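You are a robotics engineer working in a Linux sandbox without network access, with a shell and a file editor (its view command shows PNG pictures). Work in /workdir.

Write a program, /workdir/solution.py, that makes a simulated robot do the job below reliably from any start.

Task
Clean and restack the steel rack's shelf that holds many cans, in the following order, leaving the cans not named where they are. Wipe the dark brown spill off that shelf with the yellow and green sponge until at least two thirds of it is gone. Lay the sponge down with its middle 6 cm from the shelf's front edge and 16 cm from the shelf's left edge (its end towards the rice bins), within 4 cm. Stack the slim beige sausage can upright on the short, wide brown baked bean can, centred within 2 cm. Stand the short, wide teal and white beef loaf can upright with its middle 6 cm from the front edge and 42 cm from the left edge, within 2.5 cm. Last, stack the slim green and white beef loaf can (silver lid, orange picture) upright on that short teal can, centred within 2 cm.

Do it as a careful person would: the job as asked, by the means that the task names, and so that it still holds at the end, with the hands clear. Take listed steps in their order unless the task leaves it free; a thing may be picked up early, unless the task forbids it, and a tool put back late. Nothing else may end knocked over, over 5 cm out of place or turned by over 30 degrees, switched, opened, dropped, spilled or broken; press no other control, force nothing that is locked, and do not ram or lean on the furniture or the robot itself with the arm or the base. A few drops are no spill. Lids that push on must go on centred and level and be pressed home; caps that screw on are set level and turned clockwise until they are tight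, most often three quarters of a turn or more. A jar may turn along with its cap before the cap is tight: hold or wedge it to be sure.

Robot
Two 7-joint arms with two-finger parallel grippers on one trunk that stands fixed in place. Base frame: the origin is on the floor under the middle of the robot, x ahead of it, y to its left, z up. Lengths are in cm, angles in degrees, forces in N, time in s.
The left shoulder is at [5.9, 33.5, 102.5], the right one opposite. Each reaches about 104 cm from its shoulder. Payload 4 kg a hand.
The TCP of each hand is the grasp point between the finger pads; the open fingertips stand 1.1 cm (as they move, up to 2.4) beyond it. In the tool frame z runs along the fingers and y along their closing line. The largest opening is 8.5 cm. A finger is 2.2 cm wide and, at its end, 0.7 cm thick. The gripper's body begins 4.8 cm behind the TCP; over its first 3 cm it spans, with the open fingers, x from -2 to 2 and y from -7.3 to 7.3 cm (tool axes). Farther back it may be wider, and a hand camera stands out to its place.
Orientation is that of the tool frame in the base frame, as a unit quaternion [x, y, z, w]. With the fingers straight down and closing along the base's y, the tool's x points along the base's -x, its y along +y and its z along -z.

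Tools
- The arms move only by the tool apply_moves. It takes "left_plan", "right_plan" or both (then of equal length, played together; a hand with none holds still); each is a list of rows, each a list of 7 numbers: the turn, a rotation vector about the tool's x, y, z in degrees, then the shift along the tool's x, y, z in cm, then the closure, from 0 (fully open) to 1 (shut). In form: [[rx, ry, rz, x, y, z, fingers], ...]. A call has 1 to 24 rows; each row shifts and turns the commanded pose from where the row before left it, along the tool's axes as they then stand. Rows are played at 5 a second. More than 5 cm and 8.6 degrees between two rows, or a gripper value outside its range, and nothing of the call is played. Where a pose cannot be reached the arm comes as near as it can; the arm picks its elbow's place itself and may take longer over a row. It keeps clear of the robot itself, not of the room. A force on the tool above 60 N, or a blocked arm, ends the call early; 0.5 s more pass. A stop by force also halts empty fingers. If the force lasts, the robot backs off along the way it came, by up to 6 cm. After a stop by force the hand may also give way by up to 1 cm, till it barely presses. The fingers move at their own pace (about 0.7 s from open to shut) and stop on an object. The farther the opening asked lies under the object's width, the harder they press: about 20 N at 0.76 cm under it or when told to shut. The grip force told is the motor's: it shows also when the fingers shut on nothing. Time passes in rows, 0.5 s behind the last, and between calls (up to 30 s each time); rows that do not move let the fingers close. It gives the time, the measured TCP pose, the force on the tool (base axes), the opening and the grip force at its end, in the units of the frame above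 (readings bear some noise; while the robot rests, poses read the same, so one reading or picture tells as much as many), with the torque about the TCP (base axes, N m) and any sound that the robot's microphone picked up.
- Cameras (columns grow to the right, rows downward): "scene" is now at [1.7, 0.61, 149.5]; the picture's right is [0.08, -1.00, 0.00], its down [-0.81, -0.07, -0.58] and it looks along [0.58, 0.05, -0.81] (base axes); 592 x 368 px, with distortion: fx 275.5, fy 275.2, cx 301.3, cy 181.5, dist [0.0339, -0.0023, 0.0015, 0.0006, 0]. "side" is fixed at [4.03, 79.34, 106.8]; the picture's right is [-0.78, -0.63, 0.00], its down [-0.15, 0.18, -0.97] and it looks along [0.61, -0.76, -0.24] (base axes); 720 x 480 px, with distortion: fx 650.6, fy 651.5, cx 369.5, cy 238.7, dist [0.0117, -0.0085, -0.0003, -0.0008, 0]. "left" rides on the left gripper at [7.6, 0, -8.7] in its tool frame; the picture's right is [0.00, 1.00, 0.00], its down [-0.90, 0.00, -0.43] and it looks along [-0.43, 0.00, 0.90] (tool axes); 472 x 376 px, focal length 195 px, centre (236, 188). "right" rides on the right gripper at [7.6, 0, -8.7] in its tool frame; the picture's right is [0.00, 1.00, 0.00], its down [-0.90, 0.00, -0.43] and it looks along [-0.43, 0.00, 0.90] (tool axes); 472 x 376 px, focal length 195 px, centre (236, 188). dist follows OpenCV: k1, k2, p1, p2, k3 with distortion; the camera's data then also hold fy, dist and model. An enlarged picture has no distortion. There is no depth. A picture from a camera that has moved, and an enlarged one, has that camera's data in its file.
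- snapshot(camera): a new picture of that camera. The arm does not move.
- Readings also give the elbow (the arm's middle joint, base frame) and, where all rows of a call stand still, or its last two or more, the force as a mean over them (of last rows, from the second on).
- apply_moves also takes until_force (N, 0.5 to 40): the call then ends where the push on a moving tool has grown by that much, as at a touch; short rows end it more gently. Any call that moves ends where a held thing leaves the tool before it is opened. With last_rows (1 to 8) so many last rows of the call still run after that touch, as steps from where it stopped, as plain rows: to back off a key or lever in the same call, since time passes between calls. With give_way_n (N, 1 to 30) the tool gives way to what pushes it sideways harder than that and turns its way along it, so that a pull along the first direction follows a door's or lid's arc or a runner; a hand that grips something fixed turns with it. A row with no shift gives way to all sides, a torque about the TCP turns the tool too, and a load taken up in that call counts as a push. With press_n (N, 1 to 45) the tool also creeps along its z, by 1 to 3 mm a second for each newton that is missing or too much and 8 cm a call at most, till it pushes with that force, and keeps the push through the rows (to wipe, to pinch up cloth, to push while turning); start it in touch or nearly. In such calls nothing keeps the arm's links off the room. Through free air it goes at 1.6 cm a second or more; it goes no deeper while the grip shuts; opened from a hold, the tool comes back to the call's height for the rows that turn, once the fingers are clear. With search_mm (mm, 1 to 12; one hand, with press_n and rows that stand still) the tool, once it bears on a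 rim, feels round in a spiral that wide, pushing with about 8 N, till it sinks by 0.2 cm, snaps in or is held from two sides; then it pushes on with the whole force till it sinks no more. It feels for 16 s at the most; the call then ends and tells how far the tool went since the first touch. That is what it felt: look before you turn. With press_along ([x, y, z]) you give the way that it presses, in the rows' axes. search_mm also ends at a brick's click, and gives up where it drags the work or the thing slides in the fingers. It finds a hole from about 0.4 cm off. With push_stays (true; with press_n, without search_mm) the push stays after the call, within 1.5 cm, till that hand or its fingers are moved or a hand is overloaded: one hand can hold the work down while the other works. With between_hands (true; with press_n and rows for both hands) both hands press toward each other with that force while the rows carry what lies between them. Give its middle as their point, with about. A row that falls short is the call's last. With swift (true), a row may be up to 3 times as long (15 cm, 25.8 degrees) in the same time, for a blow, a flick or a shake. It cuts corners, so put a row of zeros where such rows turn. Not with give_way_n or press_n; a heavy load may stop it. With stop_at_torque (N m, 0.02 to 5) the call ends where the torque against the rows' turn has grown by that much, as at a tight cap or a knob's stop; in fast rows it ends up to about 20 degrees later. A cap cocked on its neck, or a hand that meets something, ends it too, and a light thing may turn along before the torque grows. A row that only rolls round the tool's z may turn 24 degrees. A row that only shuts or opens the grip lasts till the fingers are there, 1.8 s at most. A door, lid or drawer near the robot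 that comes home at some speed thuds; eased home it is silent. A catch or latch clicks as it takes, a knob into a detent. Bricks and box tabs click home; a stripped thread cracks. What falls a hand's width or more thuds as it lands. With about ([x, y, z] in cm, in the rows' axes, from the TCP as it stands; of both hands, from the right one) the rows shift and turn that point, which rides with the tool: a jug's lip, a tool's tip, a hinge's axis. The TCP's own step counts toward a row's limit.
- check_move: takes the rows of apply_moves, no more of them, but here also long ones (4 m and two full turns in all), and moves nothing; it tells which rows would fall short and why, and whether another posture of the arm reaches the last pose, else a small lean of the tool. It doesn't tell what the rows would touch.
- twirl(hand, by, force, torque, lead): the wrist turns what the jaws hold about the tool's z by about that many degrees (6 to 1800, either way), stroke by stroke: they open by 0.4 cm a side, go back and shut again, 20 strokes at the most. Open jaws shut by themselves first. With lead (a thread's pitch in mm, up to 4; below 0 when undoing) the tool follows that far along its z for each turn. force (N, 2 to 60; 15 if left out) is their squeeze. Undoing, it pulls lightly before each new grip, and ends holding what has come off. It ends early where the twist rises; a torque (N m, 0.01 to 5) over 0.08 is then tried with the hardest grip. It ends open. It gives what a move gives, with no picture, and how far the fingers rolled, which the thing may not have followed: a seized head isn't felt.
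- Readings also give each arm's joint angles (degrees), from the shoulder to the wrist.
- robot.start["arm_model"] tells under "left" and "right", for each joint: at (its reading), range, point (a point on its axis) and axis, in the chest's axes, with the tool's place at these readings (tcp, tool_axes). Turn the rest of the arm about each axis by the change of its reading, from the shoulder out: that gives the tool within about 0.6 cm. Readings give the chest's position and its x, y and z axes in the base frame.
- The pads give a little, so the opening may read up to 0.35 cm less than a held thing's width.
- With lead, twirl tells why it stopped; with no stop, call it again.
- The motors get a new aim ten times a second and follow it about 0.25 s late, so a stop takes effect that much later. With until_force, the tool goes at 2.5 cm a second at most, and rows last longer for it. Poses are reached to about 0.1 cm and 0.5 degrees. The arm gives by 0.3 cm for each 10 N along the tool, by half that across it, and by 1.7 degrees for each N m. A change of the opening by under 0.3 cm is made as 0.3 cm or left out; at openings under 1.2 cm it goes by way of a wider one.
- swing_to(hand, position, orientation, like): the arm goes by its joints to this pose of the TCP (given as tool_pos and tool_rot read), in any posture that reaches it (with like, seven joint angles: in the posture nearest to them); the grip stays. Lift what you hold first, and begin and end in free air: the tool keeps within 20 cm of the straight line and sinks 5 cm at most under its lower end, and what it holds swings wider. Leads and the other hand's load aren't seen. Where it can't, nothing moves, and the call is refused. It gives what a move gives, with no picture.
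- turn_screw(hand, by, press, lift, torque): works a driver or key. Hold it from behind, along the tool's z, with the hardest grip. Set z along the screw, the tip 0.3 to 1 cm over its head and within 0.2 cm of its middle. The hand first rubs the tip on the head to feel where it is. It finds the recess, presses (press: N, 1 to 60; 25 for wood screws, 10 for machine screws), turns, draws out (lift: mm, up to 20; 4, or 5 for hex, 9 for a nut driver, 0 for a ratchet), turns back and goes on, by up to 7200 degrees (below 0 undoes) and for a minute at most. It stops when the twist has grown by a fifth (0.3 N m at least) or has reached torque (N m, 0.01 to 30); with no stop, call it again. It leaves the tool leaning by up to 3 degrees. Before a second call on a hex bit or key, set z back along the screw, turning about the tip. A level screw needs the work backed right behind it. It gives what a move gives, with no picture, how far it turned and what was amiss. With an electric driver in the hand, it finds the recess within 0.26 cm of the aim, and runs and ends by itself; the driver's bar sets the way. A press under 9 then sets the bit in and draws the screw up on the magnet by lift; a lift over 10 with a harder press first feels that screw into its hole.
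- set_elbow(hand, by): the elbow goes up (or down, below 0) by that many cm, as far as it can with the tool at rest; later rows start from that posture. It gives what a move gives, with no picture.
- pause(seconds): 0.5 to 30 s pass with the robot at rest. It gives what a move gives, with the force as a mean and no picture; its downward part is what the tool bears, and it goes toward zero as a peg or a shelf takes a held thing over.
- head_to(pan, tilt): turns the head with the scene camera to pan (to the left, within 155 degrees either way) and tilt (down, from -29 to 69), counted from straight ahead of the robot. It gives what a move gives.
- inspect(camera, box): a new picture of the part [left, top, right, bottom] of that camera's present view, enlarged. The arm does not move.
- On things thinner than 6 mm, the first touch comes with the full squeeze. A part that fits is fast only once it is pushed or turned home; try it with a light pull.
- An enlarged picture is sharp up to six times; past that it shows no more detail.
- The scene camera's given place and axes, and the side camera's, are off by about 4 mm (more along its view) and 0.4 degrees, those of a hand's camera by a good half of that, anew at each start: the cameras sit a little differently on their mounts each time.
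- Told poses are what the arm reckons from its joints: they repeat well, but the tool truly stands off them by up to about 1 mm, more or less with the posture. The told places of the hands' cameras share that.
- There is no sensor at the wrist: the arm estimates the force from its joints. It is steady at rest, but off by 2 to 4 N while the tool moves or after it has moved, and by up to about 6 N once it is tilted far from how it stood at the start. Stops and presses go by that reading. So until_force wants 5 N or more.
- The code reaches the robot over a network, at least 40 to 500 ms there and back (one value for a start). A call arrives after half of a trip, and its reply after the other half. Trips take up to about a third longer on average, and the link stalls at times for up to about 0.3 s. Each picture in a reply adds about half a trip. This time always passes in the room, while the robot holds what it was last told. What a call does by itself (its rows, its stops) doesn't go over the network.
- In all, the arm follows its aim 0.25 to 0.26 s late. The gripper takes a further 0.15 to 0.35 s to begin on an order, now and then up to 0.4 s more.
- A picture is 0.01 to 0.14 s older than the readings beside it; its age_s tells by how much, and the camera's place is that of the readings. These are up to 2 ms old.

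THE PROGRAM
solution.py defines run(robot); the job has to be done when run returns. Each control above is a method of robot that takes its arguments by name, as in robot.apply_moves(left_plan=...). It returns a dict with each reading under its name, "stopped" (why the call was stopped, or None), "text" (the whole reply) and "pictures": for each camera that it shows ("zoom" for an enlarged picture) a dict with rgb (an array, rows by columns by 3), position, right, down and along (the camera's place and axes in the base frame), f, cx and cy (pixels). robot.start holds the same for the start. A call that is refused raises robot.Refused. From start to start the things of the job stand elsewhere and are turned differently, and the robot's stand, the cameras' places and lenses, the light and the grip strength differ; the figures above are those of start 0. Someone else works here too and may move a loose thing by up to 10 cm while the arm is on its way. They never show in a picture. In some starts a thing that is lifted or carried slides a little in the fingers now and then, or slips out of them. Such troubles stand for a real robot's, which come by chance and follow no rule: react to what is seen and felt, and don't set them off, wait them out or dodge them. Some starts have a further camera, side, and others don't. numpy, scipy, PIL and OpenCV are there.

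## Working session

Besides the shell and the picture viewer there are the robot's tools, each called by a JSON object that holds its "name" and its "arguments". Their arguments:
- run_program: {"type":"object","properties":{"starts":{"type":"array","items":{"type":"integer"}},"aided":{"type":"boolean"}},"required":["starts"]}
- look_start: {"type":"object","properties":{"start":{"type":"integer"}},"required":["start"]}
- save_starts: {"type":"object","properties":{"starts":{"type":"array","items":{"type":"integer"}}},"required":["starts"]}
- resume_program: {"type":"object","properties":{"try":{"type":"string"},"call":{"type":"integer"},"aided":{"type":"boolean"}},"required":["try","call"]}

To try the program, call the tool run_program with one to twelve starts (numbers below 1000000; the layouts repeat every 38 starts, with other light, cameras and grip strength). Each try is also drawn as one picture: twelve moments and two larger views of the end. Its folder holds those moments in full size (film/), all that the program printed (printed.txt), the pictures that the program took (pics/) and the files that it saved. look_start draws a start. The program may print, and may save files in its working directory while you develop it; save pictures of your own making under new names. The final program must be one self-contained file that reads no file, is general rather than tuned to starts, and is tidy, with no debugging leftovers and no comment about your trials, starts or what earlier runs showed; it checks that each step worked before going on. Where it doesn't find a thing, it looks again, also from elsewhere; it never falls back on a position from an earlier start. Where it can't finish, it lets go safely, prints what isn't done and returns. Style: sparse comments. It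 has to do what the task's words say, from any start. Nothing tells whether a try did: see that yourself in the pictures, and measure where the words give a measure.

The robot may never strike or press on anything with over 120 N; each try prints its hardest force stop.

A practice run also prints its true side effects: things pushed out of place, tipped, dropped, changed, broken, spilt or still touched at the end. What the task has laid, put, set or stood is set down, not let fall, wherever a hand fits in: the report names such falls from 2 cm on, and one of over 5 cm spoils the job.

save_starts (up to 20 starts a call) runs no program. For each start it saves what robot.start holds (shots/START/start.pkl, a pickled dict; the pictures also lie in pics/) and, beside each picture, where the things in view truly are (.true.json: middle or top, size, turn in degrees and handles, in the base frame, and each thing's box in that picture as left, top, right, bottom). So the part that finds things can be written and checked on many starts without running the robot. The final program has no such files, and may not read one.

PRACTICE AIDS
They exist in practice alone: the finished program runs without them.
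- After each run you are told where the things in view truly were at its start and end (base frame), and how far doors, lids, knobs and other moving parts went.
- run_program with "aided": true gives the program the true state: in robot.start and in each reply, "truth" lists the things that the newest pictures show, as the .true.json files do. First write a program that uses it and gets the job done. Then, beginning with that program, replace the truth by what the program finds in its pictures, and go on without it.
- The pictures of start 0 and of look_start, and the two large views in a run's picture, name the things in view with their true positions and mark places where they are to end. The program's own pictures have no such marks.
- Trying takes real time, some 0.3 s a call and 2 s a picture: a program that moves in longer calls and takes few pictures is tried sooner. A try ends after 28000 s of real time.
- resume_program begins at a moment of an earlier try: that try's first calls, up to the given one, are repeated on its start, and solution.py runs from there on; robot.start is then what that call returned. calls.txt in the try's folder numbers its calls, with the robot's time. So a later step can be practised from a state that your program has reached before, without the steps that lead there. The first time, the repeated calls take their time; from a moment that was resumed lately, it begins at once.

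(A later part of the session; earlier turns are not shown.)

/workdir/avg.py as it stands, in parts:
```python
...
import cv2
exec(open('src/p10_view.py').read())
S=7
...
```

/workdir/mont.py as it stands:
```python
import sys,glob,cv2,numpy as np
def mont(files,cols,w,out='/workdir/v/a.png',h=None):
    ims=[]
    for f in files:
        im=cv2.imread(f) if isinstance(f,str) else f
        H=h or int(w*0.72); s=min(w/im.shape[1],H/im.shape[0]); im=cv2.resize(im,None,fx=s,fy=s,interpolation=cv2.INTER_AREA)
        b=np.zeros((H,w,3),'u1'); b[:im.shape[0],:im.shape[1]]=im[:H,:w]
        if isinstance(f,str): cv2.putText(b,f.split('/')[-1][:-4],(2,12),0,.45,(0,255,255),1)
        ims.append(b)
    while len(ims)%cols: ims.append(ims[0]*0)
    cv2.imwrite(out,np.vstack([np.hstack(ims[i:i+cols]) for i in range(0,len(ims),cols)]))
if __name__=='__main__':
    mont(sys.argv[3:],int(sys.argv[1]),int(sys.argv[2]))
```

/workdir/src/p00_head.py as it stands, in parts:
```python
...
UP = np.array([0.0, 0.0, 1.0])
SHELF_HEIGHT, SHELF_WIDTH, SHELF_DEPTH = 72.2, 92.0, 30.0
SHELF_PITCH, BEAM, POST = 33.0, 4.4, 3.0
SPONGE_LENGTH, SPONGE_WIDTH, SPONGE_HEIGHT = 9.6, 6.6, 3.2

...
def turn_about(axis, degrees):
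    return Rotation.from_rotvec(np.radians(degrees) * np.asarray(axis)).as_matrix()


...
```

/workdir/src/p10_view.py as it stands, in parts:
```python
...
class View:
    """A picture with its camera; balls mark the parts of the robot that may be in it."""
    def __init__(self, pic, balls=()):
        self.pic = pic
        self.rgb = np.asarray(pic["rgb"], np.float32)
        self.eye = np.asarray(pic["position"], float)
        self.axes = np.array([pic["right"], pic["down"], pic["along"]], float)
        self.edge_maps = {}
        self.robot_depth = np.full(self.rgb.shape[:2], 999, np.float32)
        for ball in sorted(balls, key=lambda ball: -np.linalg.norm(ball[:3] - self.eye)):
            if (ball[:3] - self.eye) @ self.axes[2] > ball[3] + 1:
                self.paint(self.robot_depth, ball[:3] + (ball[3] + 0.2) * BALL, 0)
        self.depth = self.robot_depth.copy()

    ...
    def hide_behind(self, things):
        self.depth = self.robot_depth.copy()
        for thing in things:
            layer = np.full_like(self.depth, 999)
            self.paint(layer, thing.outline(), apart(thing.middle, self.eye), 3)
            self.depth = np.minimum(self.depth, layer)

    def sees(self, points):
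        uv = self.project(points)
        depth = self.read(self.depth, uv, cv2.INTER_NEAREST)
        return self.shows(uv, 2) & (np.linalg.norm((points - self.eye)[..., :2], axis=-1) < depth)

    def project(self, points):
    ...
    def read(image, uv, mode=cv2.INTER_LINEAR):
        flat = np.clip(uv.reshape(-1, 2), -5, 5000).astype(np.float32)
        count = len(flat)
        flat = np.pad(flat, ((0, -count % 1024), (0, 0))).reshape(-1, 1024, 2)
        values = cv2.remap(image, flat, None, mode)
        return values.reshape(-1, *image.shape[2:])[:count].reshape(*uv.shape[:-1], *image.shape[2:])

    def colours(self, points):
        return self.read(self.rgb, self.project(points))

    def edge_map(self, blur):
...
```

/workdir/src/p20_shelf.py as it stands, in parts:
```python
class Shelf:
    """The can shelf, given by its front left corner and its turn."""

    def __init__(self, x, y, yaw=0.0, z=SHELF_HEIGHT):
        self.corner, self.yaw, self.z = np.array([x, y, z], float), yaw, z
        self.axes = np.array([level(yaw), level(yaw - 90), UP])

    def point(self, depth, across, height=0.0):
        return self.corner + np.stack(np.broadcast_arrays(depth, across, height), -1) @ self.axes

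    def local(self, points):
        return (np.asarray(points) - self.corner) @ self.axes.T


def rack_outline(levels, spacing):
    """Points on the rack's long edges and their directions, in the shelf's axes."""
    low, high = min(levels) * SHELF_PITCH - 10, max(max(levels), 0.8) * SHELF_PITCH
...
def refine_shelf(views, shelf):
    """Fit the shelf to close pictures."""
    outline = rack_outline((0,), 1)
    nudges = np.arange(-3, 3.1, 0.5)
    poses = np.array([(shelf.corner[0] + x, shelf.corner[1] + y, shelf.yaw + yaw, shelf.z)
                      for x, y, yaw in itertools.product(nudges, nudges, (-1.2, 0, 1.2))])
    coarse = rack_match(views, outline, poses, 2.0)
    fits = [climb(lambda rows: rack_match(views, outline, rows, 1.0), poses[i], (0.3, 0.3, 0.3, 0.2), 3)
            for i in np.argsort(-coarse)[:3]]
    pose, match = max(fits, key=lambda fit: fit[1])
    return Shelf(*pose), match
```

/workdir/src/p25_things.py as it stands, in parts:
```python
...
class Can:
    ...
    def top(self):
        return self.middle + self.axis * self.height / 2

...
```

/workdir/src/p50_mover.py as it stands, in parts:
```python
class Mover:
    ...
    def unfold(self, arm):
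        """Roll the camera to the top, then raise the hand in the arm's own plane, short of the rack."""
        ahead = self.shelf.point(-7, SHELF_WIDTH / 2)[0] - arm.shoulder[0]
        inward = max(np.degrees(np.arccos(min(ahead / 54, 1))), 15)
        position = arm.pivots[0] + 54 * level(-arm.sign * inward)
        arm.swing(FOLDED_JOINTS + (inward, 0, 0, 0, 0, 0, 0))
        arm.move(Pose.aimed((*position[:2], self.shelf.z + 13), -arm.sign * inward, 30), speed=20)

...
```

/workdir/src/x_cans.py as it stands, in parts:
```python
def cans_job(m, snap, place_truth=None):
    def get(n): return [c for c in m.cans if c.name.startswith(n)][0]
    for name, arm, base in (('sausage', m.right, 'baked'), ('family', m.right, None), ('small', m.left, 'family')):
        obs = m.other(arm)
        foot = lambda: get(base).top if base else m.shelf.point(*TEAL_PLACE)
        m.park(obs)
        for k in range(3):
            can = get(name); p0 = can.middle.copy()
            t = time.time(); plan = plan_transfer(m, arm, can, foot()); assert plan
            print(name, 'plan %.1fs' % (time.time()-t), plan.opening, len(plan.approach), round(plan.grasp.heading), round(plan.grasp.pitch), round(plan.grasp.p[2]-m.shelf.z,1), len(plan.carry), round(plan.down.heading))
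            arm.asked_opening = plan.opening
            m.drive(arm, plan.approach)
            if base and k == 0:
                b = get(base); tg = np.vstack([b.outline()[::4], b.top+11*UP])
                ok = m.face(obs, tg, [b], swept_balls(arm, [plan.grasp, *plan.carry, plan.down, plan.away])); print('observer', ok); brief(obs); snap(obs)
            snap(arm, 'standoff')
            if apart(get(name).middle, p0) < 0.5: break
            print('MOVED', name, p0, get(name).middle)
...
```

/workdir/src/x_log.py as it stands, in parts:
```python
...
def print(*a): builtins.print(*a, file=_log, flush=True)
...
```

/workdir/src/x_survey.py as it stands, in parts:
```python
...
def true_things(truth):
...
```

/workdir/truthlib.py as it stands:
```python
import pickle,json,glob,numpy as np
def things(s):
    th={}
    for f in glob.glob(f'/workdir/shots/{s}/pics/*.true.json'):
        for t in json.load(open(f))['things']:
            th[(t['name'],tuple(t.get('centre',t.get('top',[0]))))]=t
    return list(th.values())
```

View /workdir/v/a.png

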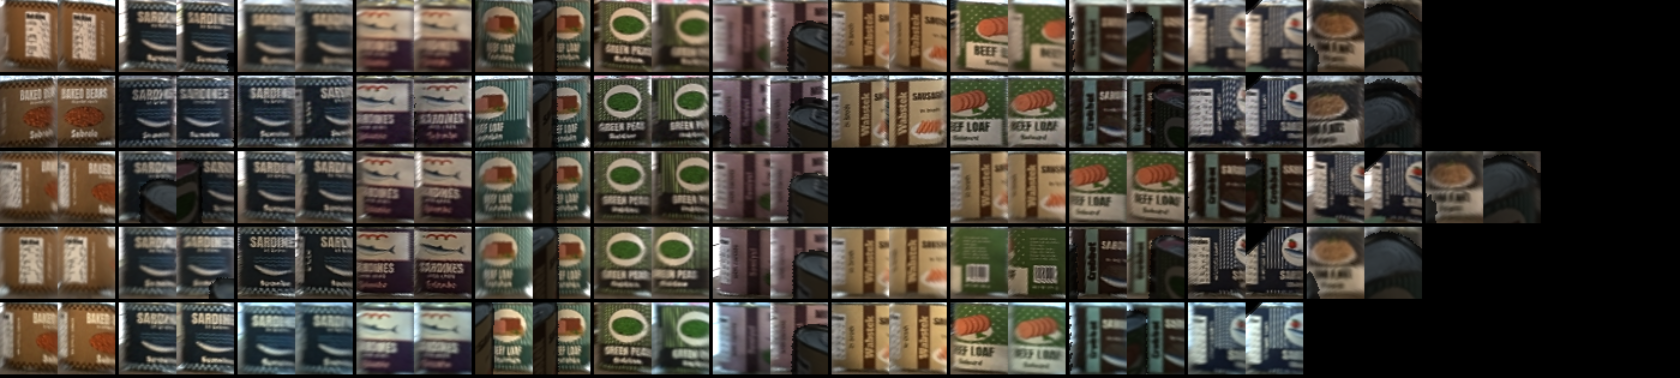

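```bash
cd /workdir; cat > t_wb.py <<'E'
from t_cans import *
for f in sys.argv[1:]:
    D=pickle.load(open(f+'/rec.pkl','rb')); r=D['rec']; top=D['top']; sh=Shelf(top[0]-15,top[1]+46)
    P=sh.point(*np.meshgrid(np.arange(1,24,1.),np.arange(4,89,1.))).reshape(-1,3); B=sh.point(0,*np.meshgrid(np.arange(4,89,1.),[-1.2,-2.2,-3.2])).reshape(-1,3)
    for side in('left','right'):
        o=[]
        for x in r[1:]:
            if x['side']!=side or x['tag'] not in('','standoff','away'): continue
            v=View(x['pic'],x['balls']); cans,sp=true_things(x['truth']); v.hide_behind(cans)
            c=np.median(v.colours(P)[v.sees(P)],0); s='%d %.2f %.2f'%(c[1],c[0]/c[1],c[2]/c[1])
            if v.sees(B).sum()>30 and len(o)<2: c=np.median(v.colours(B)[v.sees(B)],0); s+=' (%d %.2f %.2f)'%(c[1],c[0]/c[1],c[2]/c[1])
            o.append(s)
        print(f[5:],side[0],' | '.join(o[:6]))
E
python t_wb.py runs/007_start{3,5} runs/008*
```

```text
007_start3 l 80 1.19 0.82 (79 1.18 0.85) | 77 1.19 0.82 (75 1.19 0.85) | 70 1.20 0.80 | 68 1.20 0.81 | 77 1.21 0.82
007_start3 r 80 1.21 0.83 (77 1.17 0.85) | 74 1.23 0.80 (79 1.17 0.85) | 67 1.18 0.85 | 52 1.24 0.79 | 72 1.22 0.78 | 81 1.21 0.81
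007_start5 l 76 1.13 0.87 (75 1.06 0.98) | 78 1.12 0.89 (78 1.04 0.99) | 73 1.13 0.86 | 58 1.14 0.88 | 67 1.13 0.88
007_start5 r 70 1.14 0.87 (68 1.06 0.97) | 77 1.15 0.87 (77 1.04 0.99) | 63 1.13 0.89 | 54 1.15 0.85 | 65 1.15 0.84 | 70 1.13 0.87
008_start20 l 71 1.18 0.82 (67 1.14 0.90) | 68 1.19 0.83 (65 1.14 0.88) | 67 1.18 0.84 | 60 1.17 0.83 | 55 1.20 0.81 | 66 1.19 0.82
008_start20 r 74 1.17 0.84 (75 1.08 0.91) | 78 1.20 0.81 (86 1.09 0.91) | 74 1.13 0.89 | 54 1.19 0.79 | 77 1.19 0.82 | 83 1.15 0.82
008_start25 l 70 1.15 0.85 (65 1.13 0.85) | 72 1.17 0.83 (78 1.11 0.86) | 62 1.17 0.83 | 58 1.14 0.87 | 81 1.14 0.87
008_start25 r 84 1.15 0.85 (82 1.10 0.86) | 88 1.16 0.83 (90 1.10 0.86) | 101 1.10 0.91 | 80 1.14 0.86 | 90 1.15 0.83 | 99 1.14 0.85
008_start7 l 91 0.97 0.92 (103 0.94 0.93) | 80 0.96 0.92 (85 0.95 0.94) | 67 0.96 0.90 | 62 0.96 0.91 | 74 0.98 0.91
008_start7 r 78 1.15 0.83 (88 1.11 0.85) | 88 1.15 0.81 (98 1.10 0.86) | 78 1.12 0.87 | 57 1.16 0.79 | 71 1.17 0.79 | 85 1.15 0.82
```

```bash
cd /workdir; python - <<'E'
import re
p='src/p10_view.py'; s=open(p).read()
s=s.replace("""        self.edge_maps = {}
""","""        self.gain, self.edge_maps = np.ones(3), {}
""")
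s=s.replace('''    def colours(self, points):
        return self.read(self.rgb, self.project(points))
''','''    def balance(self, shelf):
        """Take out the camera's brightness and colour cast, going by the shelf's own colour."""
        points = shelf.grid(1.0)
        points = points[self.sees(points)]
        if len(points) > 60:
            self.gain = SHELF_COLOUR / (np.median(self.read(self.rgb, self.project(points)), 0) + 1)

    def colours(self, points):
        """Hue in degrees, saturation, and brightness as a multiple of the shelf's."""
        rgb = self.read(self.rgb, self.project(points)) * self.gain / SHELF_COLOUR.max()
        hsv = cv2.cvtColor(rgb.reshape(1, -1, 3).astype(np.float32), cv2.COLOR_RGB2HSV)
        return np.moveaxis(hsv.reshape(rgb.shape), -1, 0)
''')
open(p,'w').write(s)
p='src/p00_head.py'; s=open(p).read()
s=s.replace("SPONGE_LENGTH,","SHELF_COLOUR = np.array([86.0, 75.0, 64.0])\nSPONGE_LENGTH,",1)
open(p,'w').write(s)
p='src/p20_shelf.py'; s=open(p).read()
s=s.replace('''    def __init__(self, x, y, yaw=0.0, z=SHELF_HEIGHT):
        self.corner, self.yaw, self.z = np.array([x, y, z], float), yaw, z
''','''    def __init__(self, x, y, yaw=0.0):
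        self.corner, self.yaw = np.array([x, y, SHELF_HEIGHT]), yaw
''')
s=s.replace('''        return (np.asarray(points) - self.corner) @ self.axes.T
''','''        return (np.asarray(points) - self.corner) @ self.axes.T

    def grid(self, step):
        return self.point(*np.meshgrid(np.arange(0.8, SHELF_DEPTH - 1, step), np.arange(2, SHELF_WIDTH - 2, step)))
''')
s=s.replace("shelf.yaw + yaw, shelf.z)","shelf.yaw + yaw)").replace("(0.3, 0.3, 0.3, 0.2), 3)","(0.3, 0.3, 0.3), 3)")
open(p,'w').write(s)
E
sed -i 's/self.shelf.z/SHELF_HEIGHT/; s/shelf\.z/SHELF_HEIGHT/' src/p30* src/p50*; sed -i 's/m.shelf.z/SHELF_HEIGHT/' src/x_cans.py
python - <<'E'
from truthlib import things
for t in things(5):
    if t['name'] in('sponge',) or 'spill' in t['name']: print(t)
print([tuple(t['size']) for i in range(12) for t in things(i) if t['name']=='sponge'])
E
cat > t_col.py <<'E'
from t_cans import *
pc=lambda x:'/'.join('%.3g'%round(v,2) for v in np.percentile(x,[5,50,95]))
for f in sys.argv[1:]:
    D=pickle.load(open(f+'/rec.pkl','rb')); r=D['rec']; top=D['top']; sh=Shelf(top[0]-15,top[1]+46)
    for x in r[3:5]:
        v=View(x['pic'],x['balls']); cans,sp=true_things(x['truth']); v.hide_behind(cans); v.balance(sh)
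        if sp is None: continue
        Rm=turn_about(UP,sp.yaw); o=[]
        P=sp.middle+np.array([(a,b,1.5) for a in np.linspace(-3.8,3.8,12) for b in np.linspace(-2.4,2.4,8)])@Rm.T
        e=np.sign((v.eye-sp.middle)@Rm)
        Q=sp.middle+np.array([(a,3.1*e[1],z) for a in np.linspace(-3.8,3.8,12) for z in (-1,-.5,0)]+[(4.6*e[0],a,z) for a in np.linspace(-2.4,2.4,8) for z in (-1,-.5,0)])@Rm.T
        S=sh.point(*np.meshgrid(np.linspace(5,7,8),np.linspace(41,43,8))).reshape(-1,3)
        for X in (P,Q,S):
            X=X[v.sees(X)]
            o.append(' '.join(map(pc,v.colours(X))) if len(X) else '-')
        print(f[14:],' | '.join(o))
E
python t_col.py runs/007_start{3,5} runs/008*
```

```text
{'name': 'sponge', 'centre': [75.6, 34.2, 73.8], 'corners': [[80.9, 33.1, 72.5], [74.6, 39.5, 72.5], [70.3, 35.3, 72.5], [76.6, 28.9, 75.1]], 'top_z': 75.4}
3 132/135/203 0.1/0.24/0.26 0.83/0.86/1.71 | 40.8/45.2/46.3 0.53/0.58/0.66 1.13/1.21/1.33 | 1.71/351/357 0.17/0.18/0.64 0.45/0.67/0.7
3 66.2/132/135 0.13/0.26/0.3 0.76/0.8/0.92 | 39.7/44.9/47.6 0.49/0.59/0.68 1.09/1.2/1.39 | 1.39/355/359 0.17/0.19/0.47 0.53/0.71/0.74
5 130/136/142 0.22/0.27/0.31 0.67/0.73/0.79 | 42.2/45.1/139 0.27/0.59/0.63 0.62/0.95/1.15 | 1.94/15.8/358 0.17/0.21/0.7 0.43/0.7/0.76
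5 127/133/138 0.3/0.35/0.41 0.58/0.67/0.72 | 41.6/43.5/46.1 0.57/0.61/0.66 0.73/0.93/1.1 | 19.4/22.3/25.4 0.89/0.96/1 0.43/0.46/0.48
20 132/136/139 0.23/0.26/0.29 0.74/0.79/0.83 | 42.7/46.4/48.8 0.51/0.57/0.64 1/1.18/1.37 | 2.32/17.5/359 0.12/0.21/0.71 0.47/0.69/0.78
20 131/135/139 0.25/0.28/0.32 0.71/0.76/0.8 | 41.1/45.2/56.4 0.37/0.57/0.64 0.78/1.16/1.41 | 1.29/349/358 0.16/0.2/0.68 0.51/0.73/0.79
25 129/136/137 0.24/0.27/0.29 0.71/0.75/0.8 | 41.9/46.6/48 0.54/0.57/0.68 0.95/1.14/1.29 | 2.54/23.6/358 0.17/0.57/0.95 0.41/0.51/0.8
25 135/137/138 0.37/0.43/0.48 0.57/0.63/0.69 | 41.7/43/135 0.37/0.65/0.68 0.54/1.01/1.18 | 22.4/23.4/24.5 0.93/0.95/0.97 0.46/0.47/0.49
7 132/135/138 0.23/0.27/0.29 0.72/0.78/0.85 | 39.8/42.2/44.5 0.59/0.62/0.66 1.05/1.3/1.49 | 313/331/354 0.07/0.1/0.16 0.62/0.76/0.83
7 133/137/139 0.25/0.31/0.35 0.66/0.74/0.81 | 39.7/41.1/44.7 0.57/0.64/0.67 1.03/1.27/1.44 | 1.03/7.62/359 0.17/0.2/0.4 0.59/0.75/0.79Traceback (most recent call last):
  File "<stdin>", line 4, in <module>
KeyError: 'size'
```

```bash
cd /workdir; cat > t_sp.py <<'E'
from t_cans import *
rows=[]
for f in sys.argv[1:]:
    D=pickle.load(open(f+'/rec.pkl','rb')); r=D['rec']; top=D['top']; sh=Shelf(top[0]-15,top[1]+46); row=[]
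    l,d=np.meshgrid(np.arange(30,54,.1),np.arange(14,-1,-.1)); P=sh.point(d,l)
    for x in [r[0],r[1],r[3],r[4]]+[x for x in r if x['tag']=='standoff' and x['side']=='left'][:1]:
        v=View(x['pic'],x.get('balls',())); cans,sp=true_things(x['truth']); v.hide_behind(cans); v.balance(sh)
        row.append(v.read(v.rgb,v.project(P))*v.gain*1.6)
    rows.append(np.hstack(row))
cv2.imwrite('v/a.png',np.clip(np.vstack(rows)[...,::-1],0,255).astype('u1'))
E
python t_sp.py runs/007_start{3,5} runs/008*; cp v/a.png v/b.png; python mont.py 4 350 runs/006_start10/pics/0{3[1-9],[4-9]?}_*.png
```

```text
(no output)
```

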